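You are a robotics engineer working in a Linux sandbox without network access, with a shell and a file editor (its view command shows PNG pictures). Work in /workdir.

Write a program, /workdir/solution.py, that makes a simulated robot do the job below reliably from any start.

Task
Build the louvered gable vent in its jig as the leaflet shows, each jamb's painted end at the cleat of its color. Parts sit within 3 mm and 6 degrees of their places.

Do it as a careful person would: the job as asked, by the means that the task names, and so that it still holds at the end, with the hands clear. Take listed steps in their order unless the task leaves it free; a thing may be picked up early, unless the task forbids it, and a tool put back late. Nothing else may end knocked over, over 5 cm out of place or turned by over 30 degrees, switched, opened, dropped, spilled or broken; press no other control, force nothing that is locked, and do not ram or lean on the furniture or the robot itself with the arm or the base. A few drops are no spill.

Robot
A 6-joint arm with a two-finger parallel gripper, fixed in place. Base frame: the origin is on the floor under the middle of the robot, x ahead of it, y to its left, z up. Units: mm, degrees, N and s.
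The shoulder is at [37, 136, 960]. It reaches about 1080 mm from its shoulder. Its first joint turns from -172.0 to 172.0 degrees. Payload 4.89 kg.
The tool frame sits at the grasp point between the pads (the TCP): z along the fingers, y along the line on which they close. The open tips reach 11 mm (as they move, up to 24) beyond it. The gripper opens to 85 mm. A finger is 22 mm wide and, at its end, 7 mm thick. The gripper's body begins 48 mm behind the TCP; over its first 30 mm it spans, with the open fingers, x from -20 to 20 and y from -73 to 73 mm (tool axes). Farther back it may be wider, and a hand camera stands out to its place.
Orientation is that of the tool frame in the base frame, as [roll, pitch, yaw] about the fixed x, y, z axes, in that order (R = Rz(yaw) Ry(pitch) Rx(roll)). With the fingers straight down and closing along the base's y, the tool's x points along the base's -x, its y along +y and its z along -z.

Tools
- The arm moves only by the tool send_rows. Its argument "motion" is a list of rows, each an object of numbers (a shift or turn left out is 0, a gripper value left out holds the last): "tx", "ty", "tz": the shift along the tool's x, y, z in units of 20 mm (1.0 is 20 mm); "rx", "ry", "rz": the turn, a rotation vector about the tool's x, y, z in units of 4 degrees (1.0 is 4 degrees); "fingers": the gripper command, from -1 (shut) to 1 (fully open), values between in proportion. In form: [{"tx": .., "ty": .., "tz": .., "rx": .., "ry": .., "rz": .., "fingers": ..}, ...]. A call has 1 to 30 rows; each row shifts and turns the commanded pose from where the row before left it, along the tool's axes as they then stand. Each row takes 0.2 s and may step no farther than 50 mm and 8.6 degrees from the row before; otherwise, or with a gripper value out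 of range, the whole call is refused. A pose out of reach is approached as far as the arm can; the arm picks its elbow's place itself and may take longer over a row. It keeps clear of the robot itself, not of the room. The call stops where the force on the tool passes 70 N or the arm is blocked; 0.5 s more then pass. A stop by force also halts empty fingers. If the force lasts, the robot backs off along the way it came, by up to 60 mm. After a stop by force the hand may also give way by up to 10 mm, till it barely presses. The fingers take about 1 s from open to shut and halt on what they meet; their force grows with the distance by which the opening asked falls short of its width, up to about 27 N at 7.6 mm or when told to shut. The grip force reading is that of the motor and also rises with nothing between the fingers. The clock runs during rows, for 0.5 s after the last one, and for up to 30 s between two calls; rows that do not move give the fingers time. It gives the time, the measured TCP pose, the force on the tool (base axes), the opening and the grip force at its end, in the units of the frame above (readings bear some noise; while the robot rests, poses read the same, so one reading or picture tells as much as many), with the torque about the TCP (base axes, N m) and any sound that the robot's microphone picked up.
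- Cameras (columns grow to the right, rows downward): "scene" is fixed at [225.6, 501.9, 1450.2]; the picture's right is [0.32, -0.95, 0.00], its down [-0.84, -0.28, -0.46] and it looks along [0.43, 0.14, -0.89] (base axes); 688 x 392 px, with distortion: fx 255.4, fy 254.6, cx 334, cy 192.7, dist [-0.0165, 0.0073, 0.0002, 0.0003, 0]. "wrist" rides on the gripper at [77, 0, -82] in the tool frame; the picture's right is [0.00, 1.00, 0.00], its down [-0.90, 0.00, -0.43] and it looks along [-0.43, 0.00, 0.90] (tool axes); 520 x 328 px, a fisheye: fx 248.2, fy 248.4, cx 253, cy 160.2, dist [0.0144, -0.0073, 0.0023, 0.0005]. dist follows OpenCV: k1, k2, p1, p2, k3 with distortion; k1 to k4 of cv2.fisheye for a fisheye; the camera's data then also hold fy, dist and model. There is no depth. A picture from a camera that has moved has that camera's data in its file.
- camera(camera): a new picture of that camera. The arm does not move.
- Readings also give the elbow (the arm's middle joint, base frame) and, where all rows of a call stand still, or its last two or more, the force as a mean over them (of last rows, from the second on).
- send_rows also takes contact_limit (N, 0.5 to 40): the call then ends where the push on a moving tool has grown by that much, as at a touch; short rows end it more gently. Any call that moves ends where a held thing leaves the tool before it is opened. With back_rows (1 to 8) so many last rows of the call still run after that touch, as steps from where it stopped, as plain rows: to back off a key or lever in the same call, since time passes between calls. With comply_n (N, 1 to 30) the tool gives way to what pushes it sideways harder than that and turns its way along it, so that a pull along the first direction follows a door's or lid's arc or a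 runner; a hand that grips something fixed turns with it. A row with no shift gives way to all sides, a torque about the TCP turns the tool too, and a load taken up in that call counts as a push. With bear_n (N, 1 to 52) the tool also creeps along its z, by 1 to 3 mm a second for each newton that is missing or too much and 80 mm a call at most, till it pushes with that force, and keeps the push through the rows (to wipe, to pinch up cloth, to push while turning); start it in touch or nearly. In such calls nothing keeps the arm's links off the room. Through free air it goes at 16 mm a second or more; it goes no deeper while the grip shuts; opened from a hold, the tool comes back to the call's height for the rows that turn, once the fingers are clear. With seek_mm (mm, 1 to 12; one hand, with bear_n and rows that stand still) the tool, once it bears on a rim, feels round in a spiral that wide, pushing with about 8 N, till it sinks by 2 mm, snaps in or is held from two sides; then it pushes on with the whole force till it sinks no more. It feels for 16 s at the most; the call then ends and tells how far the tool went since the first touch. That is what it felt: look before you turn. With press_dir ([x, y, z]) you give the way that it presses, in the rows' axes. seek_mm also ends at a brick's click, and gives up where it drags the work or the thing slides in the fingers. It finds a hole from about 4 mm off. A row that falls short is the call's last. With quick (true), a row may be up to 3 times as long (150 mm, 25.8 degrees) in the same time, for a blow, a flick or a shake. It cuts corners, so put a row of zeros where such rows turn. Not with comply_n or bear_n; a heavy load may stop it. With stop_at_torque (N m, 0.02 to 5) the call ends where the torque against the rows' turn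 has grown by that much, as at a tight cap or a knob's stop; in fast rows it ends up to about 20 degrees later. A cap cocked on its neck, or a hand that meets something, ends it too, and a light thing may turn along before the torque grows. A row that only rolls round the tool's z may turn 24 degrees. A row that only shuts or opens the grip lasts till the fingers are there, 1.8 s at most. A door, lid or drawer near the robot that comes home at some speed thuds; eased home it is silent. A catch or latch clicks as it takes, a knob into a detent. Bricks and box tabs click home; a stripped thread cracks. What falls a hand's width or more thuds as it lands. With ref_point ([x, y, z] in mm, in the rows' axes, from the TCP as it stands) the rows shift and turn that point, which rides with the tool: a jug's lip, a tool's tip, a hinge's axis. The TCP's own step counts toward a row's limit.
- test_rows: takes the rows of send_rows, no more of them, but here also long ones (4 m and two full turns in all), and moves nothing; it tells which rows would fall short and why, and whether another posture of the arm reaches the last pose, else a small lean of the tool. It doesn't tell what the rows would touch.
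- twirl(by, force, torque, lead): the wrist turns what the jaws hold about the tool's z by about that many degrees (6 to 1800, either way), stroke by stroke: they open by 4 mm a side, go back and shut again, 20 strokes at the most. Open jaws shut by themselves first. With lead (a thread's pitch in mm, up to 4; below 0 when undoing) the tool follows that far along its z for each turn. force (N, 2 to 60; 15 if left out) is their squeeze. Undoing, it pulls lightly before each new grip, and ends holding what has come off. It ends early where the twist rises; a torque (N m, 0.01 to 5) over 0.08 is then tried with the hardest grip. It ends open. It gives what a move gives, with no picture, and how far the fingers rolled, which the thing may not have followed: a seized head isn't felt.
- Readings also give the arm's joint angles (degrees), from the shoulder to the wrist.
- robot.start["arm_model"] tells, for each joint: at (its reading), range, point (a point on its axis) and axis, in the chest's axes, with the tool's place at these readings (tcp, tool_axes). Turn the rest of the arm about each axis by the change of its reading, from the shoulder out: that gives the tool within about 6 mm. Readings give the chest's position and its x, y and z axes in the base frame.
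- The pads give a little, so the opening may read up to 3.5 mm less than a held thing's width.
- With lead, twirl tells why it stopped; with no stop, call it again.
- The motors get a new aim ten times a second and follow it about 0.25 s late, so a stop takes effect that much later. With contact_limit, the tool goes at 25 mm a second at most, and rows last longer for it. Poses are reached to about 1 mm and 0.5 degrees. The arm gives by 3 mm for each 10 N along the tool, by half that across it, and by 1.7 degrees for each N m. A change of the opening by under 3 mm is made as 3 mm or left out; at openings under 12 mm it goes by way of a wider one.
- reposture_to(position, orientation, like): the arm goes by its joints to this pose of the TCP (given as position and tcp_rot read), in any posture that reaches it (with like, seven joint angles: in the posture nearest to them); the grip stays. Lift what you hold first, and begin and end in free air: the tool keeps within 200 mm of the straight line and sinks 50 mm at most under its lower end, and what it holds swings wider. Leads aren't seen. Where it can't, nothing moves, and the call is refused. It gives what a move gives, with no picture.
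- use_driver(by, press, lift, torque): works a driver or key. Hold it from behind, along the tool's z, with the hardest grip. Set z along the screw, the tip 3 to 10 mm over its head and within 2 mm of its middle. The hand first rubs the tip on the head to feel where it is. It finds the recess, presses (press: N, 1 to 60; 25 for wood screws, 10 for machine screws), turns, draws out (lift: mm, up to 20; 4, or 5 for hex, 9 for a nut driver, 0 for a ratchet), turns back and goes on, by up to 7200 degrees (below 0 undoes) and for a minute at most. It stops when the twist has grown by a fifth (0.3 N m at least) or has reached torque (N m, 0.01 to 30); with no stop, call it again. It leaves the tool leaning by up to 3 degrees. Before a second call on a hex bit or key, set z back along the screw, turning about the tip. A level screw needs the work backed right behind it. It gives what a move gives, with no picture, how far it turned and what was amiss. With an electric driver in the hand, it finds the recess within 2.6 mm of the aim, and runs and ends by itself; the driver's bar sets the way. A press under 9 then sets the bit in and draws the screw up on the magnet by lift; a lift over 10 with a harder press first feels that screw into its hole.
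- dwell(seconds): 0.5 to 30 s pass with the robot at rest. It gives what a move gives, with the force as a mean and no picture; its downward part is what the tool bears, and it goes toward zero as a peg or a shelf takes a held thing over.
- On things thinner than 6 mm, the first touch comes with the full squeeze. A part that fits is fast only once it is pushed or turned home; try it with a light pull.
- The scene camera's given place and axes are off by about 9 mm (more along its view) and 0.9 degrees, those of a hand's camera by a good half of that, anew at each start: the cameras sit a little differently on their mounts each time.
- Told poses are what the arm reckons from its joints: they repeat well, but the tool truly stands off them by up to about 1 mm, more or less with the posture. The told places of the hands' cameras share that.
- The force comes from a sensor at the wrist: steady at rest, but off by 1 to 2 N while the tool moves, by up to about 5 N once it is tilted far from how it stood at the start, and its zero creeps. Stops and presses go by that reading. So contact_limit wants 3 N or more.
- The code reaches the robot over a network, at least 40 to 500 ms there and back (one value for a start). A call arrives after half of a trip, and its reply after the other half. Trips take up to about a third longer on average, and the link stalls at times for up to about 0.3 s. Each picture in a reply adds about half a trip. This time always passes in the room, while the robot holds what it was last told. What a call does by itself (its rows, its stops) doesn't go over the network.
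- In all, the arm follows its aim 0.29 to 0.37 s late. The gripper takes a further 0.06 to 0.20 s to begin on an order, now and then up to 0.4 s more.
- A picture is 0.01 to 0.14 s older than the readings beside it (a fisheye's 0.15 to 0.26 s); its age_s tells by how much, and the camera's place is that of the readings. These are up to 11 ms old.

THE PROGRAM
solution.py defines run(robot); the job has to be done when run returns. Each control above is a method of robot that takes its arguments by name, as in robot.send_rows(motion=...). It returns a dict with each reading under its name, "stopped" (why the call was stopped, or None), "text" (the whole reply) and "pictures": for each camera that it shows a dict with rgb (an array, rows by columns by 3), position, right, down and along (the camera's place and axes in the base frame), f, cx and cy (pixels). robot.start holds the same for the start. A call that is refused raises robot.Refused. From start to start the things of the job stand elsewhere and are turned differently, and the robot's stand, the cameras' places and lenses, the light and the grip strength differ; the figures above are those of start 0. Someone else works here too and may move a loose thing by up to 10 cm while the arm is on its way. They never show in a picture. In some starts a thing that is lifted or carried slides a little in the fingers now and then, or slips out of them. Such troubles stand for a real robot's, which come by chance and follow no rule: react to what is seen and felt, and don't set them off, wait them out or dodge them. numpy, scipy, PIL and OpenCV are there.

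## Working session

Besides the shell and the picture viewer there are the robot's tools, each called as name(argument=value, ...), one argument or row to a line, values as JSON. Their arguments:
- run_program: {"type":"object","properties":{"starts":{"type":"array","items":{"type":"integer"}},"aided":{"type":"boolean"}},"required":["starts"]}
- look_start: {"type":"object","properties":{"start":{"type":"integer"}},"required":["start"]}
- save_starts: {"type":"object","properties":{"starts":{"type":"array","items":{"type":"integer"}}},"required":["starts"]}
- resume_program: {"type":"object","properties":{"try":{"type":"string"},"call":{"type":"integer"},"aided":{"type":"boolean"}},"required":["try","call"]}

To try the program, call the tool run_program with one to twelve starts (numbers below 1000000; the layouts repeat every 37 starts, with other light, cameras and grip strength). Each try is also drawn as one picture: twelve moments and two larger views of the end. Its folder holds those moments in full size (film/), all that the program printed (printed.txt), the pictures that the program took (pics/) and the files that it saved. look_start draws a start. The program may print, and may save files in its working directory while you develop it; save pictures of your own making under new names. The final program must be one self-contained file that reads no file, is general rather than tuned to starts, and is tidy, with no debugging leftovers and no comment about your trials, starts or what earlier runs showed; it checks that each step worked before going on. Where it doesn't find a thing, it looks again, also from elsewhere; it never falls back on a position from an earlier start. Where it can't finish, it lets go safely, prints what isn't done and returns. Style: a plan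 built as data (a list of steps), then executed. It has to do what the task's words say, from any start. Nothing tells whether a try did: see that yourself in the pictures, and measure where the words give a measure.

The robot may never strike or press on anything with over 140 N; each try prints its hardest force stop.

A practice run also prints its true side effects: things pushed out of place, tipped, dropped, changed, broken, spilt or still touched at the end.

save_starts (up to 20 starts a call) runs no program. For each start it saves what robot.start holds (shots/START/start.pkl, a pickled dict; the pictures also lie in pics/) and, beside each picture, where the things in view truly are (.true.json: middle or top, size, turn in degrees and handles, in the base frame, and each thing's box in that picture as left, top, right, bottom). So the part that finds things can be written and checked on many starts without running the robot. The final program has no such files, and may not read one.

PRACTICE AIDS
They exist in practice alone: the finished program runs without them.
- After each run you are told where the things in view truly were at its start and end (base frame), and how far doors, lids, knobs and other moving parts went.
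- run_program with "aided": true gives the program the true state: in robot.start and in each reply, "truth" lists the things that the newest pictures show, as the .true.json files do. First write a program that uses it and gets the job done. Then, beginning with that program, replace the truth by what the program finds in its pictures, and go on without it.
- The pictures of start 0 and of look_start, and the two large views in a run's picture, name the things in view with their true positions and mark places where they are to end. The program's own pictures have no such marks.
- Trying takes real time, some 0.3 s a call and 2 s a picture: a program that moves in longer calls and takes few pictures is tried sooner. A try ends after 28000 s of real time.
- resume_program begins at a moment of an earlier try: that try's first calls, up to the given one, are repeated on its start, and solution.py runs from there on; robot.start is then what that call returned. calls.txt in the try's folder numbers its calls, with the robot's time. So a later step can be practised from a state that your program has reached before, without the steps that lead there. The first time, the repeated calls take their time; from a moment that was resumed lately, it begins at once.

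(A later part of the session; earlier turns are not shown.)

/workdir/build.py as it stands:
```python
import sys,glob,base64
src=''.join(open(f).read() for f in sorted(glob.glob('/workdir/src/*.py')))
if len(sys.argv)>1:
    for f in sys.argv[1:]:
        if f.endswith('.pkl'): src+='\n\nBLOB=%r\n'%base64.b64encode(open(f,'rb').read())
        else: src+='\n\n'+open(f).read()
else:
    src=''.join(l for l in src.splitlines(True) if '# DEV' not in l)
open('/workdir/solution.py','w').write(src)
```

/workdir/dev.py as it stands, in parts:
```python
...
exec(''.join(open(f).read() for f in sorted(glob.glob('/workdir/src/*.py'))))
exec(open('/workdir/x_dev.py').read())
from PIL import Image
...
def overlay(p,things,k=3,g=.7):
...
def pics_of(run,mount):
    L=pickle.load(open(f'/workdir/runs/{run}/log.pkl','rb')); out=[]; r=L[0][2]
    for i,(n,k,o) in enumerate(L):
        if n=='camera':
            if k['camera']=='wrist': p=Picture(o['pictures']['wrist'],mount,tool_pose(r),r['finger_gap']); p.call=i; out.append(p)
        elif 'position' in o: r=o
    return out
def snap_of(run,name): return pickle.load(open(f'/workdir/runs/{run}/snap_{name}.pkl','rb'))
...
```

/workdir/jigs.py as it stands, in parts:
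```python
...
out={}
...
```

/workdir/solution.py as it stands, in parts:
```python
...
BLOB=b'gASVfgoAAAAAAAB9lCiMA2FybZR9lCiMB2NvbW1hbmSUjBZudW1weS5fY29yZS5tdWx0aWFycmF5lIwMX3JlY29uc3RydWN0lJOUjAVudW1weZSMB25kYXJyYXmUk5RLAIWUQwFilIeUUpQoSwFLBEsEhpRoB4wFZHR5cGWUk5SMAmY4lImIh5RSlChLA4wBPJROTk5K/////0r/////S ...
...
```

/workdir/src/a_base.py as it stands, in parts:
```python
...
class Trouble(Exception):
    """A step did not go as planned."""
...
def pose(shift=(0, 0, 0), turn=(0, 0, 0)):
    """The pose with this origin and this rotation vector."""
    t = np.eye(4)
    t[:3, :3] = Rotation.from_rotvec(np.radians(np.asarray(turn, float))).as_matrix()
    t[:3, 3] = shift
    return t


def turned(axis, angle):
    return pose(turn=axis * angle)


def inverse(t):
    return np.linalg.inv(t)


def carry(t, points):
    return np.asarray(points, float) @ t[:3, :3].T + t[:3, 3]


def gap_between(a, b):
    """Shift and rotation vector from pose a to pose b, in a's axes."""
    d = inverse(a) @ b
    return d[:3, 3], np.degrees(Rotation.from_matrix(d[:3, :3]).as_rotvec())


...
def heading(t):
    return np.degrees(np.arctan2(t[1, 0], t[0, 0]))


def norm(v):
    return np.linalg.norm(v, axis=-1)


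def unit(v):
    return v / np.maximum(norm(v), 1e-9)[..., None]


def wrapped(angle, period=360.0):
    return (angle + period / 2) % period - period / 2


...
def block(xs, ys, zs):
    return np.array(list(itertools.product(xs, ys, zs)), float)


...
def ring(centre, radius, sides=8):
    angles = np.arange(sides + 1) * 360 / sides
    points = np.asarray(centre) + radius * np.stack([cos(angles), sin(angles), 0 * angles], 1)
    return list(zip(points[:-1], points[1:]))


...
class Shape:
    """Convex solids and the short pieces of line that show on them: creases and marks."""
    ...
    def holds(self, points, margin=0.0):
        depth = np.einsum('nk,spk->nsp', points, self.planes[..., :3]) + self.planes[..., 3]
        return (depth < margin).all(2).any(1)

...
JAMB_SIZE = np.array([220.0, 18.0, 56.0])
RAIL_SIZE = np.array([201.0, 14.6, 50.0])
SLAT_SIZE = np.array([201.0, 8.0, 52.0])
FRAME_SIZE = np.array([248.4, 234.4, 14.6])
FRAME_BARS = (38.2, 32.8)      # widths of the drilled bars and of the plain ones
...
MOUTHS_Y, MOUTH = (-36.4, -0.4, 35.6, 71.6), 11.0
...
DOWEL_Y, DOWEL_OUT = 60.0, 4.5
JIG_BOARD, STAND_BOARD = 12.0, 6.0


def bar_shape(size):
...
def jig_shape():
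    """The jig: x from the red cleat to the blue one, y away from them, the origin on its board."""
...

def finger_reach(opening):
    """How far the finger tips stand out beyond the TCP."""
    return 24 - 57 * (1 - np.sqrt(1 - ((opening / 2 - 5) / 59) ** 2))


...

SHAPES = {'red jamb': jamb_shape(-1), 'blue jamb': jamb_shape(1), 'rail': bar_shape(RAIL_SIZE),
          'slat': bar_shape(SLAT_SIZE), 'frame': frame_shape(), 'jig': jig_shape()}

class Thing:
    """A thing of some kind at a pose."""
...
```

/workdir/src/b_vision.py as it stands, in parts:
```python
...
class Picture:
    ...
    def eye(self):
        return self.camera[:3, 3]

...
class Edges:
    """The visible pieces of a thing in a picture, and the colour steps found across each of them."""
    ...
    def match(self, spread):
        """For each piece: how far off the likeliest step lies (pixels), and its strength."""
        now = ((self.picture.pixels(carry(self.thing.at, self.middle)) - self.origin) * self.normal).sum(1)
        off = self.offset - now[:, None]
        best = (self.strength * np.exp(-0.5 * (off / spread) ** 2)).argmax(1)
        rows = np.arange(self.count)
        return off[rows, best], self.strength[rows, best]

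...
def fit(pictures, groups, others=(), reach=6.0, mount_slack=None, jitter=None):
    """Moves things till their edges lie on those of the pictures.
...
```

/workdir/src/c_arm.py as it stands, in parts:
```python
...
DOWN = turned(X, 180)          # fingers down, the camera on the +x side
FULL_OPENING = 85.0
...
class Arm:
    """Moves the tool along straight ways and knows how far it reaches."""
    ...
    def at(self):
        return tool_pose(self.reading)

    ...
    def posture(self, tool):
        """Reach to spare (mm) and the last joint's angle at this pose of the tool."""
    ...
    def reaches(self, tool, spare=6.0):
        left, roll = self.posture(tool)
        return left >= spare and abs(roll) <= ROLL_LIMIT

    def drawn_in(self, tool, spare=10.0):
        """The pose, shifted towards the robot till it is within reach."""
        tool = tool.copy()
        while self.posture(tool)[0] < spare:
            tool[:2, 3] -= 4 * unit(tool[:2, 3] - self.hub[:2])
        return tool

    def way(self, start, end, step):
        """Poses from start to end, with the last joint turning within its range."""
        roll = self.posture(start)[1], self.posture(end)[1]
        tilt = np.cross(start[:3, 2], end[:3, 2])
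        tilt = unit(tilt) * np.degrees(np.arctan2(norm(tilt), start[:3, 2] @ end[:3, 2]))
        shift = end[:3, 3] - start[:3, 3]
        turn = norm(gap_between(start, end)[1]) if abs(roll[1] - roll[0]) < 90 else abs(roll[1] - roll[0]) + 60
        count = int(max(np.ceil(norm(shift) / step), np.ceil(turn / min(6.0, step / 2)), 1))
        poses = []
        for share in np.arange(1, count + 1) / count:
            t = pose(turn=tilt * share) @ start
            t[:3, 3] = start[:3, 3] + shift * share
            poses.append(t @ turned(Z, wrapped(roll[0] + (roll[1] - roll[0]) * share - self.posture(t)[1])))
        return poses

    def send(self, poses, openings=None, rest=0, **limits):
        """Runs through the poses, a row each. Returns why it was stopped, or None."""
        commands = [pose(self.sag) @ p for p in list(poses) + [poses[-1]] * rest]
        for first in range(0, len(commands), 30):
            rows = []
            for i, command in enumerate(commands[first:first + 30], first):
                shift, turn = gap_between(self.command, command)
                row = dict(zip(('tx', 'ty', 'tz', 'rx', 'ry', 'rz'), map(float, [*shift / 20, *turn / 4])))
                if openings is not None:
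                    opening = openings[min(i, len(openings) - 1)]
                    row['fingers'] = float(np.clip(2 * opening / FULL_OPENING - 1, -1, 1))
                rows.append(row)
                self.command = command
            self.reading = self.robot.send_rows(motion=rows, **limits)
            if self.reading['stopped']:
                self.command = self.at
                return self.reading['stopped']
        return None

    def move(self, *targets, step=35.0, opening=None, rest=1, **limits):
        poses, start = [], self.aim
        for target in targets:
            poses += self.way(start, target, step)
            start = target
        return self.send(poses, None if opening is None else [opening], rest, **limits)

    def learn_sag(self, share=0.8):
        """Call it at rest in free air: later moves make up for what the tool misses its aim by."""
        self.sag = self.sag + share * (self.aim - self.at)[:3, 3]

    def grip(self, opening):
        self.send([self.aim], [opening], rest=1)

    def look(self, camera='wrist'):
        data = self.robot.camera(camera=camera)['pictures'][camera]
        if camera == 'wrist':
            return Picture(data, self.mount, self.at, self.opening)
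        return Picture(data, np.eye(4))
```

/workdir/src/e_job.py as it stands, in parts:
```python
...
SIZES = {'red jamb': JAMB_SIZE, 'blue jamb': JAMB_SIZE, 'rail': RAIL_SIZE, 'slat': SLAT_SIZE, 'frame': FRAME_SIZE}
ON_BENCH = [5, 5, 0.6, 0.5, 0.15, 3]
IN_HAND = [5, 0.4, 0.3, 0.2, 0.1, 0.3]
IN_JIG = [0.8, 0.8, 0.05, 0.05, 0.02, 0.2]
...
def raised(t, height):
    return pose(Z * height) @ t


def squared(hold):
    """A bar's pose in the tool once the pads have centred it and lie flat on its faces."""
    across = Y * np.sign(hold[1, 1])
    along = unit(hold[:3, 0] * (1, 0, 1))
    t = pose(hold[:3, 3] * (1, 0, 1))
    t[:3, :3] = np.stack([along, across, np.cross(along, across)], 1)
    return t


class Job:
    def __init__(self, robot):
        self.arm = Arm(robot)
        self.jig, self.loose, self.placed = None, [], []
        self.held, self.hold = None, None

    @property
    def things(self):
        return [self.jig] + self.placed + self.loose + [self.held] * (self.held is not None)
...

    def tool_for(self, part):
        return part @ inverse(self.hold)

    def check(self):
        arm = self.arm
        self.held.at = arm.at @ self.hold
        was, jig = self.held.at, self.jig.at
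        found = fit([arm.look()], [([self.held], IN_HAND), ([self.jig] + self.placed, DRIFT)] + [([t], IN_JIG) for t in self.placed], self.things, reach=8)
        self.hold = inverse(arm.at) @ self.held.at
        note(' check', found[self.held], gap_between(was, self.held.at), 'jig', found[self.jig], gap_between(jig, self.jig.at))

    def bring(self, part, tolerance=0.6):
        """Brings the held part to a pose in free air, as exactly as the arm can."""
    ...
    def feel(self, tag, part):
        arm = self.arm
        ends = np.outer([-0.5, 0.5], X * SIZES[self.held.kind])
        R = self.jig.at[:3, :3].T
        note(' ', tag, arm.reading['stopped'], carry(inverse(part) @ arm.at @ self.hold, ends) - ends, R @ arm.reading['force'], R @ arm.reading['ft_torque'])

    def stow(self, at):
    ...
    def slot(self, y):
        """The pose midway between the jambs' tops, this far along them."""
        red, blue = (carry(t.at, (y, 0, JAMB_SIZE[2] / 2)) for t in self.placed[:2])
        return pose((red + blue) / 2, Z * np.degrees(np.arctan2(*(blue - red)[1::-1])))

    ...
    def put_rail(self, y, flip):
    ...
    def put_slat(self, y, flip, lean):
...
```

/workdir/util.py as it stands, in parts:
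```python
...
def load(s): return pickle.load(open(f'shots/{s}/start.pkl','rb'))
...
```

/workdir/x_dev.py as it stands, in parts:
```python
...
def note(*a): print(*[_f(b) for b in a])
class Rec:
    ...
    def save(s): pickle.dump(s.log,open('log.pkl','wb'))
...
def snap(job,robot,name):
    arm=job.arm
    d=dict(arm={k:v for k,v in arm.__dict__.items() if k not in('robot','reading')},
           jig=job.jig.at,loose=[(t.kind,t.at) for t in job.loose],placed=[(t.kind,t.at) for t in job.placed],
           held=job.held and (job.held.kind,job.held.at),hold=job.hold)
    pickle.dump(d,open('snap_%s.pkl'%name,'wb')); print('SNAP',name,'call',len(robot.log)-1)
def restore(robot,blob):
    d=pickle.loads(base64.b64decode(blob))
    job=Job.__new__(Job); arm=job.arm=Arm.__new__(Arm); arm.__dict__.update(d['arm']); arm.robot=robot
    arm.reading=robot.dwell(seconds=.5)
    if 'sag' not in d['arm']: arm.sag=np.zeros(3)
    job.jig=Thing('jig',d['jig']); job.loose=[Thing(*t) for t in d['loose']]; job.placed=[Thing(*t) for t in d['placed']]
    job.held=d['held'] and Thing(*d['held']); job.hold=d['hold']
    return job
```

View /workdir/v/a.png

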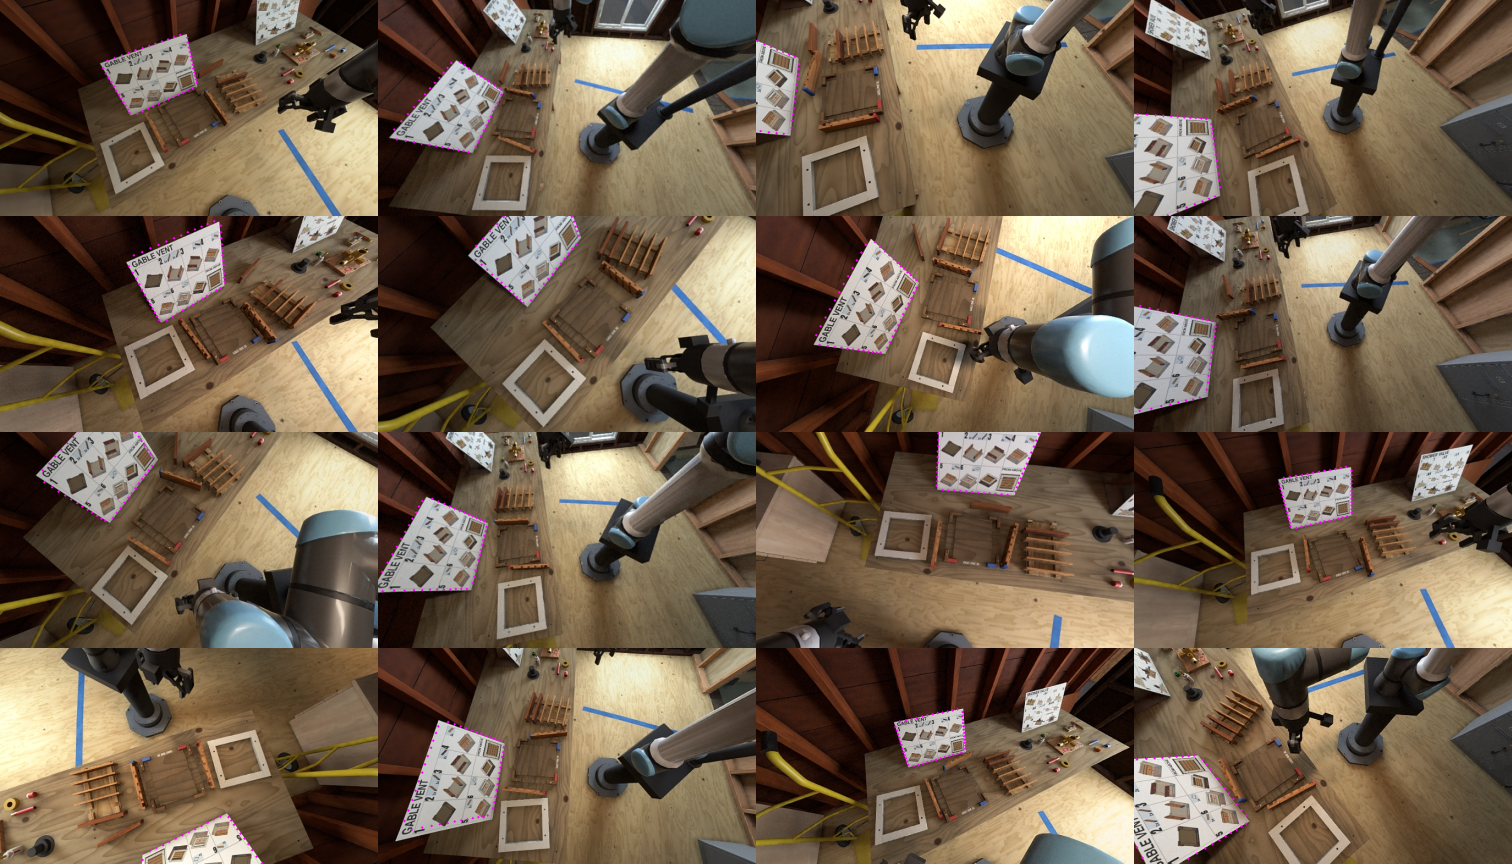

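```bash
cd /workdir && python3 - <<'EOF'
s=open('src/a_base.py').read()
s=s.replace("JIG_BOARD, STAND_BOARD = 12.0, 6.0\n","JIG_BOARD, STAND_BOARD = 12.0, 6.0\nLEAFLET = (420.0, 152.0, 264.0)    # width, and how far back and how high its top edge lies\n")
s=s.replace("def finger_reach(","""def leaflet_shape():
    width, back, height = LEAFLET
    sides = (-width / 2, width / 2)
    return Shape([np.vstack([block(sides, (0, back + 20), [0]), block(sides, (back, back + 20), [height])])])


def finger_reach(""")
s=s.replace("'jig': jig_shape()}","'jig': jig_shape(), 'leaflet': leaflet_shape()}")
s=s.replace("RAIL_SIZE = np.array([201.0, 14.6, 50.0])","RAIL_SIZE = np.array([201.0, 14.7, 50.0])")
open('src/a_base.py','w').write(s)
EOF
cat > plan_t.py <<'EOF'
from dev import *
jigs=json.load(open('jigs.json')); leaf=pickle.load(open('leaf.pkl','rb'))
class R: pass
def hand_points(opening):
    half,tip=opening/2,finger_reach(opening)
    side=np.vstack([block(np.linspace(-11,11,4),(half,half+7),[tip]),block(np.linspace(-11,11,4),[half+13],tip-np.array([12,24,36])),
        block((-20,0,20),(half+5,half+16,half+27),[tip-48]),block((-20,0,20),(25,half+30),(-50,-75))])
    body=np.vstack([block(np.linspace(-20,20,7),np.linspace(-18,18,7),[-48]),block(np.linspace(-38,38,9),np.linspace(-36,36,7),[-78]),
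        block(np.linspace(55,100,7),np.linspace(-24,24,7),(-72,-105))]+[np.array(ring((0,0,-z),r))[:,0] for z,r in((130,45),(180,45),(230,60),(290,65))])
    return np.vstack([side,side*(1,-1,1)]),body
def clear(points,things,margin,floor=740):
    if points[:,2].min()<floor+margin: return False
    for t in things:
        q=carry(inverse(t.at),points); q=q[norm(q)<t.shape.radius+margin]
        if len(q) and t.shape.holds(q,margin+(8 if t.kind=='leaflet' else 0)).any(): return False
    return True
def cands(kind):
    size=SIZES[kind]; out=[]
    for tilt in (-15,0,10,20,30,40,45):
        least=np.interp(tilt,(-15,0,10,20,30,40,45),(45,20,14,6,-5,-25,-35))+size[0]/2-100
        for along in least+np.array([0,15,30,45]):
            if along>75: continue
            for side in (0,180):
                g=turned(Z,side)@pose((along,0,size[2]/2-24))@DOWN@turned(Y,tilt)@pose(-Z*finger_reach(size[1]))
                for lean in (0,4,-4,8,-8,12,-12,16,-16,20,-20,25,-25,30,-30):
                    for tw in (0,5,-5,9,-9):
                        if lean and tw and abs(tw)>5: continue
                        c=abs(tilt)*.5+max(abs(along)-20,0)*.4+abs(lean)*3+abs(tw)*3
                        out.append((c,tilt,along,side,lean,tw,g))
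    return sorted(out,key=lambda c:c[0])
C={k:cands(k) for k in ('red jamb','blue jamb','rail','slat')}
for s in range(37):
    r=R(); r.start=pickle.load(open(f'shots/{s}/start.pkl','rb')); arm=Arm(r)
    J=pose((*jigs[str(s)][:2],752),Z*jigs[str(s)][2])
    T=[t for t in map(from_truth,json.load(open(f'shots/{s}/pics/000_scene.true.json'))['things']) if t]
    fixed=[Thing('jig',J),Thing('leaflet',leaf[s])]; line=[]
    steps=[('red jamb',pose((-101,0,28),Z*90)),('blue jamb',pose((101,0,28),Z*90))]+[('rail',pose((0,y,31+60))) for y in (-92,92)]+[('slat',pose((0,y,56+26+10))) for y in MOUTHS_Y]
    for kind,seat in steps:
        ts=[t for t in T if t.kind==kind]
        if not ts: line.append(kind[:4]+' unseen'); continue
        t=min(ts,key=lambda t:norm(t.at[:2,3])); T.remove(t); res=None; w=SIZES[kind][1]
        for c,tilt,along,side,lean,tw,g in C[kind]:
            piv=pose((g[0,3],0,SIZES[kind][2]/2-12)); pick=t.at@piv@pose(turn=X*lean)@pose(turn=Z*tw)@inverse(piv)@g
            if not arm.reaches(pick,6): continue
            seats=[q for q in ([J@seat] if 'jamb' in kind else [J@seat,J@seat@turned(Z,180)]) if arm.reaches(q@g,6)]
            if not seats: continue
            f,b=hand_points(w+14+abs(lean)*.5+abs(tw)*.4)
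            if not(clear(carry(pick,f),T+fixed,2) and clear(carry(pick,b),T+fixed+[t],4)): continue
            if not any(clear(carry(q@g,np.vstack([f,b])),T+fixed,2) for q in seats): continue
            res=(tilt,int(along),lean,tw); break
        fixed.append(Thing(kind,J@seat@pose((0,0,-60 if 'jamb' not in kind else 0))))
        st='S' if t.at[2,3]-SIZES[kind][2]/2>743 else ''
        if res is None or res[0] or res[2] or res[3] or res[1]>30: line.append(f'{kind[:4]}{st}{res}')
    mx=[max([a for a in range(-10,36) if any(arm.reaches(J@pose((0,y-5.5,56))@turned(X,-a)@pose((0,4.4,22))@turned(Z,z)@pose((20.5,0,26))@DOWN,6) for z in(0,180))],default=None) for y in MOUTHS_Y]
    print(s,mx,' '.join(line))
EOF
time python3 plan_t.py
```

```text
0 [35, 32, 25, 18] rail(30, -4, 4, 0)
1 [35, 35, 35, 32] 
2 [35, 32, 25, 18] blue(0, 30, 4, 0) rail(40, -24, 12, 0)
3 [35, 35, 35, 35] 
4 [35, 35, 33, 26] red (0, 30, 0, 9) rail(20, 6, 0, 0)
5 [35, 35, 33, 26] 
6 [35, 35, 33, 26] red (0, 30, 0, 9) rail(30, -4, 0, 0)
7 [35, 31, 24, 17] rail(20, 6, 0, 0)
8 [35, 35, 35, 28] 
9 [35, 35, 35, 30] red (0, 30, 0, -5)
10 [26, 19, 13, 6] rail(0, 20, -16, 0)
11 [35, 35, 35, 27] 
12 [35, 35, 35, 27] 
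13 [35, 35, 35, 35] 
14 [35, 35, 35, 35] 
15 [31, 24, 17, 10] 
16 [35, 28, 21, 14] 
17 [35, 35, 35, 35] 
18 [35, 31, 24, 17] red (0, 30, 0, -9) blue(0, 45, 0, 0)
19 [35, 35, 35, 29] 
20 [35, 30, 23, 16] rail(0, 20, 8, 0) rail(45, -34, 0, 0)
21 [35, 34, 26, 20] rail(0, 20, 16, 0)
22 [35, 35, 34, 27] 
23 [35, 35, 35, 35] 
24 [35, 35, 33, 26] 
25 [35, 30, 23, 16] blue(20, 16, 0, 0)
26 [35, 35, 32, 24] railS(0, 20, 8, 0)
27 [35, 32, 25, 18] 
28 [35, 34, 26, 19] 
29 [35, 35, 35, 27] 
30 [35, 35, 29, 22] 
31 [30, 23, 16, 9] railS(20, 6, 0, 0)
32 [35, 28, 21, 14] railS(0, 20, 4, 0)
33 [21, 15, 8, 1] railSNone slatS(30, -4, 0, 0)
34 [35, 35, 35, 35] 
35 [26, 20, 13, 6] rail(-15, 60, -30, 0)
36 [35, 35, 35, 32] 
real	0m2.540s
user	0m2.667s
sys	0m0.051s
```

```bash
cd /workdir && cat > t4.py <<'EOF'
from metro import *
m=pose((1.22,1.9,3.24),(0.01,.21,.44)); P=pics_of('012_start0',m); d=snap_of('012_start0','rail'); print([p.call for p in P])
p=P[1]; t=Thing('rail',p.tool@d['hold']); note(gap_between(np.eye(4),d['hold']))
h=d['hold']@inverse(pose((0.04,0,1.35),(0,-.97,-.1))); t.at=p.tool@h; note(gap_between(np.eye(4),h))
e=Edges(p,t,[t],5); off,st=e.match(2)
for c,o,s,n in zip(e.middle,off,st,e.normal): note(c,o,s,n)
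save(overlay(p,[t],k=4)[:900,500:1600],'v/a.png')
EOF
python3 t4.py
```

```text
[4, 10]
((-21.4 -0.00 22.8) (-180.0 -0.16 1.68))
((-21.4 -0.00 24.2) (-180.0 -0.00 0.16))
(47.3 -7.35 25.0) 1.76 0.09 (-1.00 -0.03)
(59.1 -7.35 25.0) 1.84 0.08 (-1.00 -0.03)
(70.9 -7.35 25.0) -0.94 0.09 (-1.00 -0.02)
(82.8 -7.35 25.0) -1.01 0.27 (-1.00 -0.01)
(94.6 -7.35 25.0) -1.17 0.18 (-1.00 -0.01)
(-47.3 7.35 25.0) 0.27 0.21 (-1.00 0.10)
(-35.5 7.35 25.0) 0.15 0.29 (-1.00 0.09)
(-23.6 7.35 25.0) 0.02 0.33 (-1.00 0.09)
(-11.8 7.35 25.0) 0.13 0.32 (-1.00 0.09)
(47.3 7.35 25.0) 0.74 0.07 (-1.00 0.06)
(59.1 7.35 25.0) 0.50 0.03 (-1.00 0.05)
(70.9 7.35 25.0) 0.27 0.15 (-1.00 0.05)
(82.8 7.35 25.0) -0.24 0.18 (-1.00 0.04)
(94.6 7.35 25.0) 0.65 0.08 (-1.00 0.03)
(100.5 -3.67 25.0) 0.73 0.07 (-0.00 1.00)
(100.5 3.67 25.0) -1.06 0.05 (0.03 1.00)
```

View /workdir/v/a.png

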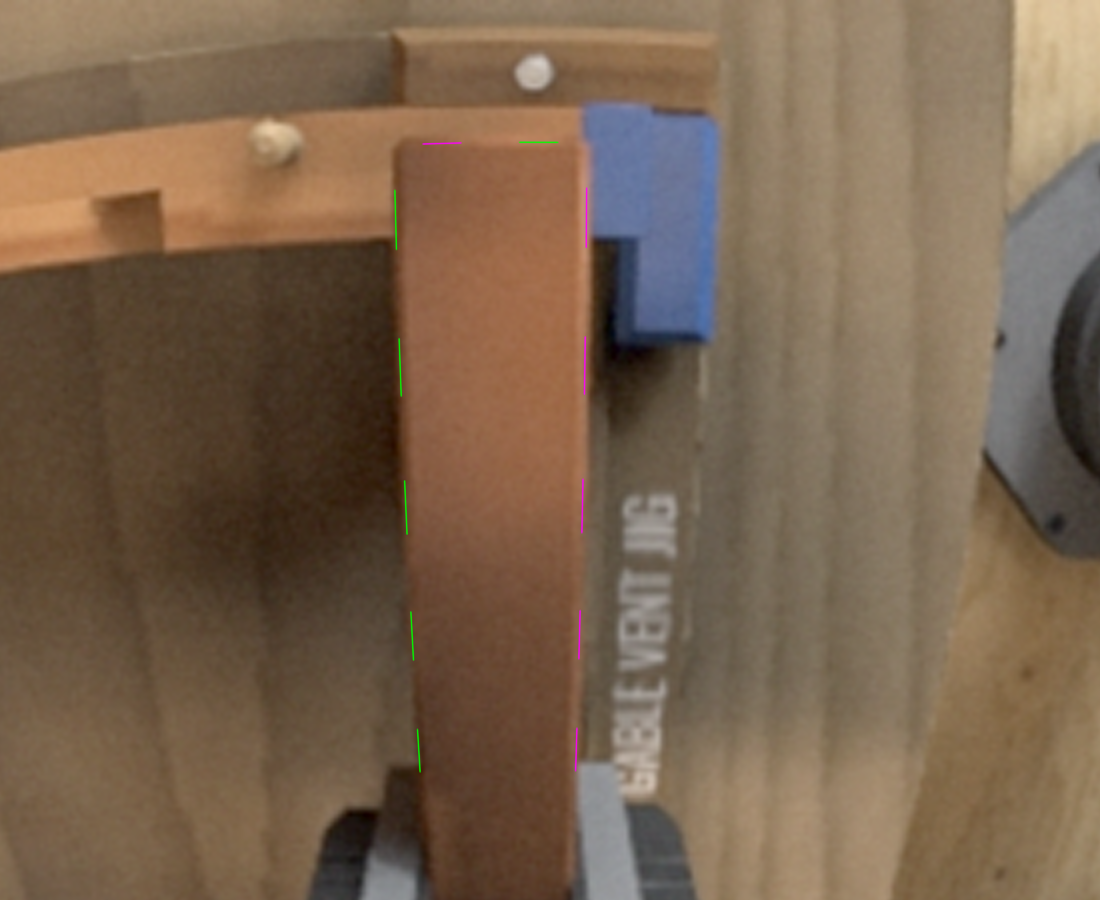

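```bash
cd /workdir && python3 - <<'EOF'
s=open('src/c_arm.py').read()
a=s.index("    def way(self"); b=s.index("    def send(")
s=s[:a]+'''    def way(self, start, end, step):
        """Poses from start to end. The tool swings about the upright, the way that its last joint allows."""
        swing = wrapped(heading(end @ turned(Z, 90)) - heading(start @ turned(Z, 90)))
        swing = swing + 360 * np.round((self.roll_sense * (self.posture(end)[1] - self.posture(start)[1]) - swing) / 360)
        shift = end[:3, 3] - start[:3, 3]
        tilt = gap_between(start, turned(Z, -swing) @ end)[1]
        count = int(max(np.ceil(norm(shift) / step), np.ceil(np.hypot(swing, norm(tilt)) / min(7.0, step / 2)), 1))
        poses = []
        for share in np.arange(1, count + 1) / count:
            t = turned(Z, swing * share) @ start @ pose(turn=tilt * share)
            t[:3, 3] = start[:3, 3] + shift * share
            poses.append(t)
        return poses

'''.replace("self.roll_sense * (self.posture(end)[1] - self.posture(start)[1])","self.posture(start)[1] - self.posture(end)[1]")+s[b:]
open('src/c_arm.py','w').write(s)
s=open('src/a_base.py').read()
s=s.replace("SHAPES = {'red jamb'",'''def hand_points(opening):
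    """Points on the outside of the fingers, and on the gripper's body, the camera and the wrist."""
    half, tip, across = opening / 2, finger_reach(opening), np.linspace(-1, 1, 7)
    finger = np.vstack([block(11 * across, (half, half + 7), [tip]),
                        block(11 * across, [half + 13], (tip - 12, tip - 24, tip - 36)),
                        block(20 * across, (half + 5, half + 16, half + 27), [tip - 48]),
                        block(20 * across, (25, half + 30), (-50, -75))])
    body = [block(20 * across, 18 * across, [-48]), block(38 * across, 36 * across, [-78]),
            block(78 + 23 * across, 24 * across, (-72, -105))]
    body += [np.array(ring(-Z * back, radius))[:, 0] for back, radius in ((130, 45), (180, 45), (230, 60), (290, 65))]
    return np.vstack([finger, finger * (1, -1, 1)]), np.vstack(body)


SHAPES = {'red jamb\'''')
open('src/a_base.py','w').write(s)
EOF
cat > t6.py <<'EOF'
from dev import *
class R: pass
r=R(); r.start=pickle.load(open('shots/0/start.pkl','rb')); arm=Arm(r)
for a in (0,30,60,120,-120): print(a,arm.posture(pose((500,500,900),Z*a)@DOWN))
w=arm.way(pose((500,500,900),Z*20)@DOWN,pose((700,300,900),Z*70)@DOWN@turned(Y,30),35)
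print([int(arm.posture(t)[1]) for t in w])
EOF
python3 t6.py
```

```text
0 (np.float64(235.3830426730118), np.float64(-142.9600277295876))
30 (np.float64(235.3830426730118), np.float64(-172.9600277295876))
60 (np.float64(235.3830426730118), np.float64(157.03997227041242))
120 (np.float64(235.3830426730118), np.float64(97.0399722704124))
-120 (np.float64(235.3830426730118), np.float64(-22.96002772958762))
[-156, -150, -143, -136, -130, -123, -117, -110, -103, -97, -90, -83, -77, -70, -64, -57, -51, -44, -38, -32, -26, -20, -14, -9, -3, 2, 7, 12, 18, 23, 28, 34, 39, 45, 50, 56, 62, 68, 75, 81, 88, 95, 103, 110, 118]
```

```bash
cd /workdir && python3 - <<'EOF'
s=open('src/e_job.py').read()
a=s.index("class Job:"); b=s.index("    def tool_for(")
s=s[:a]+'''def is_clear(points, things, margin):
    for thing in things:
        near = carry(inverse(thing.at), points)
        near = near[norm(near) < thing.shape.radius + 2 * margin]
        if len(near) and thing.shape.holds(near, margin).any():
            return False
    return True


class Grasp:
    """A way to take a part. `tool` is the tool's pose in the part once it is held.

    A part at the edge of the arm's reach is met `askew` (a rotation vector in its own axes, about
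    the line between the pads); the closing pads then turn it straight.
    """

    def __init__(self, tool, width, askew=(0, 0, 0), cost=0.0):
        self.tool, self.width, self.askew, self.cost = tool, width, np.asarray(askew, float), cost
        self.opening = width + 14 + 0.5 * norm(self.askew)

    def meeting(self, part, back=0.0):
        """The tool's pose for taking the part, or so far above it."""
        pivot = pose(carry(self.tool, Z * 12))
        return part @ pivot @ pose(turn=self.askew) @ pose(Z * back) @ inverse(pivot) @ self.tool


def bar_grasps(size):
    """Grasps from above, each with the bar's end in the camera's view."""
    grasps = []
    for tilt, overhang in ((0, 80), (10, 86), (20, 94), (30, 105), (40, 125), (45, 135), (-15, 55)):
        for along, side in itertools.product(size[0] / 2 - overhang + np.arange(0, 46, 15), (0, 180)):
            tips = turned(Z, side) @ pose((along, 0, size[2] / 2 - GRIP_DEPTH)) @ DOWN @ turned(Y, tilt)
            tool = tips @ pose(-Z * finger_reach(size[1]))
            for lean, twist in itertools.product(np.arange(-32, 33, 4), (-9, -5, 0, 5, 9)):
                cost = 0.5 * abs(tilt) + 0.4 * max(abs(along) - 20, 0) + 3 * (abs(lean) + abs(twist))
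                if along < 76:
                    grasps.append(Grasp(tool, size[1], (lean, 0, twist), cost))
    return sorted(grasps, key=lambda g: g.cost)


def frame_grasps():
    """Grasps across one of the frame's bars, the tips just clear of the bench."""
    grasps = []
    for bar, side, along in itertools.product(range(4), (90, -90), (0, 25, -25)):
        width = FRAME_BARS[bar % 2]
        middle = (FRAME_SIZE[bar % 2] - width) / 2
        height = finger_reach(width) + 1.5 - FRAME_SIZE[2] / 2
        tool = turned(Z, 90 * bar) @ pose((middle, along, height), Z * side) @ DOWN
        grasps.append(Grasp(tool, width, cost=5 * (bar % 2) + abs(along)))
    return sorted(grasps, key=lambda g: g.cost)


class Job:
    def __init__(self, robot):
        self.arm = Arm(robot)
        self.jig, self.leaflet, self.loose, self.placed = None, None, [], []
        self.held, self.hold = None, None

    @property
    def things(self):
        return [t for t in (self.jig, self.leaflet, self.held) if t] + self.placed + self.loose

    @property
    def bench(self):
        return self.jig.at[2, 3] - JIG_BOARD

    def has_room(self, tool, opening, taken):
        """Whether the hand touches nothing at this pose; the fingers may be round the thing taken."""
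        fingers, body = (carry(tool, points) for points in hand_points(opening))
        hand = np.vstack([fingers, body])
        return (hand[:, 2].min() > self.bench + 1 and is_clear(hand, [self.leaflet], 8)
                and is_clear(body, [taken], 4) and is_clear(hand, [t for t in self.things if t is not taken], 1.2))

    def choose(self, thing, seat):
        """The best grasp that serves both on the bench and at the seat, and the way round that the part goes in."""
        arm = self.arm
        for grasp in frame_grasps() if thing.kind == 'frame' else bar_grasps(SIZES[thing.kind]):
            tool = grasp.meeting(thing.at)
            if not (arm.reaches(tool) and arm.reaches(grasp.meeting(thing.at, 35), 3)):
                continue
            flips = [np.eye(4)] if 'jamb' in thing.kind else [np.eye(4), turned(Z, 180)]
            flips = [f for f in flips if arm.reaches(seat @ f @ grasp.tool)
                     and self.has_room(seat @ f @ grasp.tool, grasp.width + 12, thing)]
            if flips and self.has_room(tool, grasp.opening, thing):
                roll = arm.posture(tool)[1]
                return grasp, min(flips, key=lambda f: abs(arm.posture(seat @ f @ grasp.tool)[1] - roll))
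        raise Trouble(f'the {thing.kind} cannot be reached')

    def travel(self, target, opening=None):
        """Goes up, across and down to the target, bending the way towards the robot where it has to."""
        arm = self.arm
        outline = np.vstack(hand_points(FULL_OPENING))
        level = self.jig.at[2, 3] + 115
        if self.held:
            outline = np.vstack([outline, carry(self.hold, self.held.shape.pieces[:, 0])])
            level -= 25
        ends = [raised(t, max(0, level - carry(t, outline)[:, 2].min())) for t in (arm.aim, target)]
        poses = [ends[0]] + arm.way(*ends, 30)
        inward = [-unit((t[:3, 3] - arm.hub) * (1, 1, 0)) for t in poses]
        bends = np.zeros(len(poses))
        for i, t in enumerate(poses):
            while bends[i] < 400 and not (arm.posture(t)[0] > 4 and is_clear(carry(t, outline), [self.leaflet], 12)):
                bends[i] += 4
                t = pose(inward[i] * 4) @ t
        steps = np.arange(len(poses))
        bends = (bends - 12 * np.abs(steps - steps[:, None])).max(1)
        poses = [pose(way * bend) @ t for t, way, bend in zip(poses, inward, bends)]
        poses = arm.way(arm.aim, poses[0], 30) + poses[1:] + arm.way(poses[-1], target, 20)
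        return arm.send(poses, None if opening is None else [opening], rest=2)

    def pick(self, thing, seat):
        arm = self.arm
        grasp, flip = self.choose(thing, seat)
        self.travel(arm.drawn_in(grasp.meeting(thing.at, 60 if thing.kind != 'frame' else 110), 4), FULL_OPENING)
        was = thing.at
        found = fit([arm.look()], [([thing], ON_BENCH)], self.things)
        note('pick', thing.kind, grasp.cost, found[thing], gap_between(was, thing.at))
        arm.learn_sag()
        arm.move(grasp.meeting(thing.at, 35), opening=grasp.opening, rest=3)
        arm.learn_sag()
        stop = arm.move(grasp.meeting(thing.at), step=5, contact_limit=6)
        arm.grip(0)
        note(' shut', stop, arm.opening, arm.reading['force'], gap_between(grasp.meeting(thing.at), arm.at))
        self.loose.remove(thing)
        miss = gap_between(grasp.meeting(thing.at), arm.at)
        self.held, self.hold = thing, inverse(grasp.tool @ pose(miss[0] * (1, 0, 1), miss[1] * Y))
        arm.move(grasp.meeting(thing.at, 30), step=6)
        note(' up', arm.opening, arm.reading['force'], arm.reading['ft_torque'])
        return flip

'''+s[b:]
a=s.index("def squared("); b=s.index("def is_clear(")
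s=s[:a]+s[b:]
s=s.replace("ON_BENCH =","GRIP_DEPTH = 24.0\nON_BENCH =")
s=s.replace("IN_HAND = [5, 0.4, 0.3, 0.2, 0.1, 0.3]","IN_HAND = [5, 0.3, 0.1, 0.1, 0.05, 0.15]")
s=s.replace("""        found = fit([arm.look()], [([self.held], IN_HAND),""","""        found = fit([arm.look()], [([self.held], IN_HAND if self.held.kind != 'frame' else [3, 3, 1, 1, 1, 0.5]),""")
s+='''
    def put_frame(self, flip):
        arm = self.arm

        def frame(z):
            return self.slot(0) @ pose(Z * (z + FRAME_SIZE[2] / 2)) @ flip

        self.travel(self.tool_for(frame(25)))
        self.check()
        self.bring(frame(16))
        arm.look()
        for z in (12, 9, 6, 3, 0, -2):
            stop = arm.move(self.tool_for(frame(z)), step=2, contact_limit=8)
            self.feel(z, frame(z))
            if stop:
                break
        arm.look()
        arm.grip(arm.opening + 14)
        self.stow(frame(0))
'''
open('src/e_job.py','w').write(s)
s=open('x_dev.py').read()
s=s.replace("    job.held=d['held']","    job.leaflet=Thing('leaflet',d.get('leaflet',d['jig']@pose((-60,144,-12),Z*-2)))\n    job.held=d['held']")
s=s.replace("jig=job.jig.at,loose","jig=job.jig.at,leaflet=job.leaflet.at,loose")
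open('x_dev.py','w').write(s)
EOF
cat > x_t.py <<'EOF'
def run(robot):
    robot=Rec(robot); job=restore(robot,BLOB); arm=job.arm; J=job.jig.at
    try:
        arm.mount[:]=pose((1.22,1.9,3.24),(0.01,.21,.44))
        job.placed[0].at=J@pose((-101.1,-.6,28),Z*90); job.placed[1].at=J@pose((100.6,.4,28),Z*90)
        for y in (-92,92):
            rail=min((t for t in job.loose if t.kind=='rail'),key=lambda t:norm(t.at[:2,3]))
            job.put_rail(y,job.pick(rail,J@pose((0,y,31))))
        snap(job,robot,'rails')
        for y,lean in zip(MOUTHS_Y,(22,10,0,0)):
            t=min((t for t in job.loose if t.kind=='slat'),key=lambda t:norm(t.at[:2,3]))
            job.put_slat(y,job.pick(t,J@pose((0,y,80))),lean)
        snap(job,robot,'slats')
    finally: robot.save()
EOF
python3 build.py x_dev.py runs/010_start0/snap_jambs.pkl x_t.py
```

```text
(no output)
```

resume_program(
  try="010_start0",
  call=75,
)

```text
start 0: the program ran to its end; ended at 428 s after 135 calls; force stops 0; side effects: none; picture: runs/014_start0/film.png
truly, at the start (base frame, mm): red tipped jamb middle [371.0, 702.0, 773.0], turned -40.0 degrees; blue tipped jamb middle [603.0, 451.0, 773.0], turned 136.0 degrees; louver slat middle [677.0, 279.0, 772.0], turned -49.0 degrees; louver slat middle [711.0, 309.0, 772.0], turned -49.0 degrees; louver slat middle [746.0, 340.0, 772.0], turned -49.0 degrees; louver slat middle [780.0, 370.0, 772.0], turned -49.0 degrees; thick frame rail middle [815.0, 400.0, 771.0], turned -49.0 degrees; thick frame rail middle [866.0, 542.0, 765.0], turned -35.0 degrees; face frame middle [235.0, 776.0, 747.0], turned -131.0 degrees; slat stand middle [763.0, 355.0, 751.0], turned -49.0 degrees
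truly, at the end (base frame, mm): red tipped jamb middle [443.0, 646.0, 785.0], turned -41.0 degrees; blue tipped jamb middle [597.0, 514.0, 785.0], turned -41.0 degrees; louver slat middle [485.0, 538.0, 781.0], turned -41.0 degrees; louver slat middle [508.0, 566.0, 781.0], turned -41.0 degrees; louver slat middle [532.0, 593.0, 781.0], turned -41.0 degrees; louver slat middle [555.0, 621.0, 781.0], turned -41.0 degrees; thick frame rail middle [461.0, 510.0, 783.0], turned -41.0 degrees; thick frame rail middle [581.0, 649.0, 783.0], turned -40.0 degrees; face frame middle [235.0, 776.0, 747.0], turned -131.0 degrees; leaflet middle [633.0, 802.0, 873.0], turned -45.0 degrees; slat stand middle [763.0, 355.0, 751.0], turned -49.0 degrees
k (0.93 14.8) ((-0.38 -0.39 0.00) (0.02 -0.00 -0.04)) jig (0.77 63.3) ((-0.01 -0.11 0.03) (-0.01 -0.01 -0.01))
 bring ((0.32 -0.61 -0.82) (0.32 -0.64 0.03))
 bring ((-0.39 1.22 0.01) (-0.39 0.84 -0.54))
 bring ((0.12 -0.56 0.00) (0.12 0.12 0.15))
  low None ((0.34 -0.50 -0.09) (0.34 0.17 0.06)) (0.25 -0.45 0.40) (0.04 0.02 0.02)
  out None ((-0.16 -1.14 -0.41) (-0.16 -0.47 -0.25)) (-0.72 -0.09 0.50) (0.00 -0.00 0.02)
  level None ((-0.15 -0.40 -0.30) (-0.15 0.28 -0.15)) (-0.32 -0.54 0.30) (0.07 0.04 0.03)
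  mid None ((0.39 -1.00 -0.30) (0.39 -0.33 -0.15)) (0.19 -0.37 0.50) (0.05 0.04 0.02)
  lean None ((0.21 -0.56 -0.20) (0.21 0.12 -0.05)) (0.42 -0.03 0.40) (-0.01 0.06 0.03)
 placed red jamb (0.79 52.2) ((-100.9 -0.14 28.0) (-0.01 -0.01 90.0))
 placed blue jamb (0.97 59.7) ((101.5 -0.94 28.1) (0.01 0.00 90.0))
 placed rail (0.91 39.7) ((1.11 -91.9 31.0) (0.04 0.05 0.21))
 placed rail (0.87 49.4) ((1.03 91.1 31.0) (0.23 -0.01 0.16))
 placed slat (0.87 35.1) ((1.40 -55.1 29.8) (-35.1 -0.05 0.09))
 placed slat (0.83 46.9) ((1.02 -19.1 29.7) (-34.9 0.03 -0.08))
 placed slat (0.92 45.9) ((0.97 17.0 29.5) (-34.8 0.14 -0.17))
pick slat 0.20 (0.96 34.2) ((-0.87 -0.53 -0.03) (0.00 0.01 0.21))
 shut None 8.00 (0.00 -0.60 0.50) ((0.26 -0.18 -0.47) (-0.14 -0.15 0.10))
 up 8.00 (-0.30 -0.50 -0.40) (0.05 -0.03 0.00)
 check (0.93 14.8) ((-0.00 -0.39 0.00) (0.02 -0.00 0.00)) jig (0.75 84.7) ((-0.10 -0.38 -0.50) (-0.09 0.02 -0.02))
 bring ((0.39 -0.70 1.05) (0.39 -0.13 0.19))
 bring ((-0.40 0.14 0.73) (-0.41 0.36 -0.13))
  low None ((0.06 -0.25 0.84) (0.06 -0.03 -0.01)) (0.39 -0.46 0.30) (0.05 0.05 0.01)
  out None ((-0.37 -0.27 0.94) (-0.37 -0.05 -0.26)) (-0.77 0.13 0.20) (0.00 0.04 0.04)
  level None ((-0.19 -0.17 0.53) (-0.19 0.40 -0.32)) (0.12 -0.30 0.50) (0.03 0.06 0.01)
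  mid None ((0.46 -0.28 0.73) (0.46 0.29 -0.12)) (0.67 -0.48 0.40) (0.06 0.10 0.02)
  lean None ((-0.05 -0.38 0.34) (-0.05 0.19 -0.52)) (-0.03 -0.42 0.10) (0.06 -0.00 0.03)
 placed red jamb (0.86 41.8) ((-101.0 -0.49 28.0) (-0.01 -0.01 90.2))
 placed blue jamb (0.96 55.9) ((101.5 -1.00 28.1) (0.01 -0.00 90.0))
 placed rail (0.98 45.7) ((1.15 -91.9 31.0) (0.01 0.05 0.17))
 placed rail (0.96 35.4) ((1.36 91.2 31.0) (0.25 -0.01 0.09))
 placed slat (0.90 18.9) ((1.40 -54.9 29.6) (-35.1 -0.07 0.02))
 placed slat (0.92 35.1) ((1.02 -19.3 29.8) (-34.9 0.05 -0.01))
 placed slat (0.79 45.8) ((1.21 16.9 29.6) (-34.9 0.17 -0.08))
 placed slat (0.80 45.9) ((0.94 53.0 29.2) (-34.7 0.06 -0.09))
SNAP slats call 135
```

```bash
cd /workdir && tail -2 runs/014_start0/calls.txt; cat > x_t.py <<'EOF'
def run(robot):
    robot=Rec(robot); job=restore(robot,BLOB); arm=job.arm; J=job.jig.at
    try:
        job.put_frame(job.pick(job.loose[0],J@pose((0,0,63.3))))
    finally: robot.save()
EOF
python3 build.py x_dev.py runs/014_start0/snap_slats.pkl x_t.py; grep -v placed runs/014_start0/printed.txt | head -60
```

```text
209 427.1 s send_rows
210 427.4 s camera
pick rail 0.20 (0.86 35.8) ((-1.62 -0.61 -0.17) (0.00 -0.02 0.25))
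 shut None 14.7 (0.00 0.00 1.10) ((0.24 0.05 -0.02) (0.21 0.02 0.14))
 up 14.7 (0.20 -0.30 -0.70) (0.03 0.02 0.01)
 check (0.49 15.8) ((0.34 -0.06 0.01) (0.00 -0.00 -0.12)) jig (0.84 135.1) ((0.67 -0.18 -0.20) (0.05 -0.03 -0.17))
 bring ((0.42 -1.08 0.37) (0.41 -0.28 -0.38))
 bring ((-0.44 -0.19 0.45) (-0.44 0.61 -0.31))
 bring ((0.06 -0.16 0.55) (0.06 -0.06 0.14))
  low None ((0.36 0.10 0.46) (0.36 0.20 0.05)) (0.28 -0.02 0.10) (-0.00 0.04 0.03)
  out None ((0.31 -0.46 -0.14) (0.31 -0.35 -0.55)) (-0.30 -0.26 -0.30) (0.03 -0.03 0.02)
  level None ((0.36 0.22 0.25) (0.36 0.32 0.19)) (0.28 -0.02 -0.10) (0.01 0.03 0.02)
  mid None ((1.04 -0.39 -0.05) (1.04 -0.28 -0.11)) (0.22 0.05 -0.20) (0.00 0.04 0.03)
  -10 None ((0.65 0.07 0.35) (0.65 0.17 0.29)) (0.35 -0.10 0.20) (0.01 0.06 0.03)
  -25 None ((0.62 -0.21 0.45) (0.62 -0.11 0.39)) (0.04 -0.36 -0.30) (0.04 -0.00 0.01)
  -51 None ((0.35 -0.05 0.65) (0.35 0.05 0.59)) (0.22 0.05 -0.00) (-0.01 0.02 0.02)
pick rail 27.0 (0.82 30.8) ((-0.88 -0.96 -0.04) (0.02 -0.00 0.27))
 shut None 14.7 (-0.80 -0.30 0.30) ((0.37 -0.15 0.28) (-0.13 -0.32 0.03))
 up 14.7 (-1.10 -0.20 -1.60) (0.00 -0.16 0.07)
 check (0.50 14.0) ((-0.02 -0.19 0.01) (0.01 -0.00 0.02)) jig (0.67 35.6) ((0.11 -0.55 -0.03) (-0.01 -0.00 0.05))
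 bring ((0.11 -0.02 0.64) (0.11 -0.33 0.01))
  low None ((0.38 -0.19 0.74) (0.37 -0.49 0.12)) (-0.50 -0.95 -0.50) (0.12 -0.03 0.12)
  out None ((-0.01 -0.61 0.98) (-0.02 -0.91 0.01)) (-0.73 -0.23 -0.80) (0.01 -0.00 0.05)
  level None ((0.16 0.53 0.16) (0.16 0.04 0.24)) (-0.38 -1.25 -0.40) (0.14 -0.01 0.13)
  mid None ((0.71 0.08 -0.04) (0.71 -0.40 0.04)) (-0.58 -1.16 -0.50) (0.16 0.00 0.14)
  -10 None ((0.71 0.08 0.06) (0.71 -0.40 0.14)) (-0.42 -0.89 -0.80) (0.11 -0.00 0.10)
  -25 None ((0.53 -0.33 -0.24) (0.53 -0.81 -0.16)) (-1.05 -0.77 -0.30) (0.12 -0.03 0.10)
  -51 None ((0.35 0.04 0.46) (0.35 -0.44 0.54)) (-1.02 -1.27 -0.40) (0.15 -0.08 0.13)
SNAP rails call 45
pick slat 0.20 (0.90 34.2) ((-0.03 -0.26 0.19) (-0.00 0.02 0.27))
 shut None 8.00 (0.00 -0.70 0.70) ((-0.04 -0.52 -0.03) (0.02 -0.04 -0.12))
 up 8.00 (0.00 0.10 -0.20) (-0.02 0.00 0.00)
 check (1.00 14.8) ((-0.18 -0.45 0.01) (0.02 -0.00 -0.09)) jig (0.81 69.1) ((-0.33 -0.03 -0.03) (0.03 -0.00 -0.10))
 bring ((0.12 0.66 0.49) (0.11 -0.31 0.64))
 bring ((-0.01 0.60 0.18) (-0.01 -0.02 0.33))
 bring ((0.27 0.01 0.09) (0.27 0.10 0.24))
  low None ((0.07 0.31 -0.12) (0.07 0.04 0.04)) (0.03 -0.50 0.30) (0.06 -0.00 0.03)
  out None ((0.78 -0.58 -0.60) (0.78 -0.50 -0.44)) (-0.21 0.09 0.00) (0.01 0.08 0.02)
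  level None ((0.42 0.33 -0.31) (0.42 0.07 -0.16)) (0.39 -0.46 0.50) (0.06 0.10 0.01)
  mid None ((0.23 -0.13 -0.63) (0.23 -0.40 -0.12)) (0.68 -0.33 -0.00) (0.06 0.09 0.02)
  lean None ((0.22 -0.44 0.45) (0.22 -0.18 -0.67)) (0.11 -1.36 0.60) (0.24 0.02 -0.02)
pick slat 0.20 (0.87 34.2) ((-0.57 -0.24 -0.12) (-0.00 0.02 0.01))
 shut None 8.00 (-0.30 -0.70 0.90) ((-0.04 -0.18 -0.22) (-0.18 -0.03 0.04))
 up 8.00 (-0.30 -0.30 -0.30) (0.04 -0.02 0.01)
 check (0.93 14.8) ((-0.04 -0.35 0.01) (0.02 -0.00 -0.06)) jig (0.80 58.4) ((0.19 -0.42 0.12) (-0.04 -0.03 -0.03))
 bring ((0.82 0.17 0.25) (0.82 0.17 0.00))
  low None ((0.69 0.32 -0.05) (0.69 0.33 -0.30)) (0.12 -0.29 0.30) (0.03 0.01 0.03)
  out None ((0.14 0.59 0.24) (0.14 0.60 -0.35)) (-0.67 -0.45 0.60) (0.02 0.02 0.02)
  level None ((0.04 0.50 0.22) (0.04 0.51 0.33)) (-0.01 -0.14 0.20) (-0.03 0.04 0.01)
  mid None ((0.05 0.51 -0.08) (0.05 0.51 0.03)) (0.55 -0.18 0.20) (0.01 0.06 0.00)
  lean None ((-0.25 -0.32 0.64) (-0.25 -0.20 0.10)) (0.51 -0.75 0.30) (0.12 0.06 0.02)
pick slat 0.20 (0.94 34.2) ((-0.87 -0.36 -0.08) (0.00 0.01 0.09))
 shut None 8.00 (0.00 -0.60 0.70) ((-0.18 -0.44 -0.35) (-0.20 0.06 0.13))
 up 8.00 (-0.10 -0.40 -0.70) (0.04 -0.02 0.01)
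 check (0.93 14.8) ((-0.38 -0.39 0.00) (0.02 -0.00 -0.04)) jig (0.77 63.3) ((-0.01 -0.11 0.03) (-0.01 -0.01 -0.01))
 bring ((0.32 -0.61 -0.82) (0.32 -0.64 0.03))
 bring ((-0.39 1.22 0.01) (-0.39 0.84 -0.54))
 bring ((0.12 -0.56 0.00) (0.12 0.12 0.15))
  low None ((0.34 -0.50 -0.09) (0.34 0.17 0.06)) (0.25 -0.45 0.40) (0.04 0.02 0.02)
  out None ((-0.16 -1.14 -0.41) (-0.16 -0.47 -0.25)) (-0.72 -0.09 0.50) (0.00 -0.00 0.02)
  level None ((-0.15 -0.40 -0.30) (-0.15 0.28 -0.15)) (-0.32 -0.54 0.30) (0.07 0.04 0.03)
  mid None ((0.39 -1.00 -0.30) (0.39 -0.33 -0.15)) (0.19 -0.37 0.50) (0.05 0.04 0.02)
```

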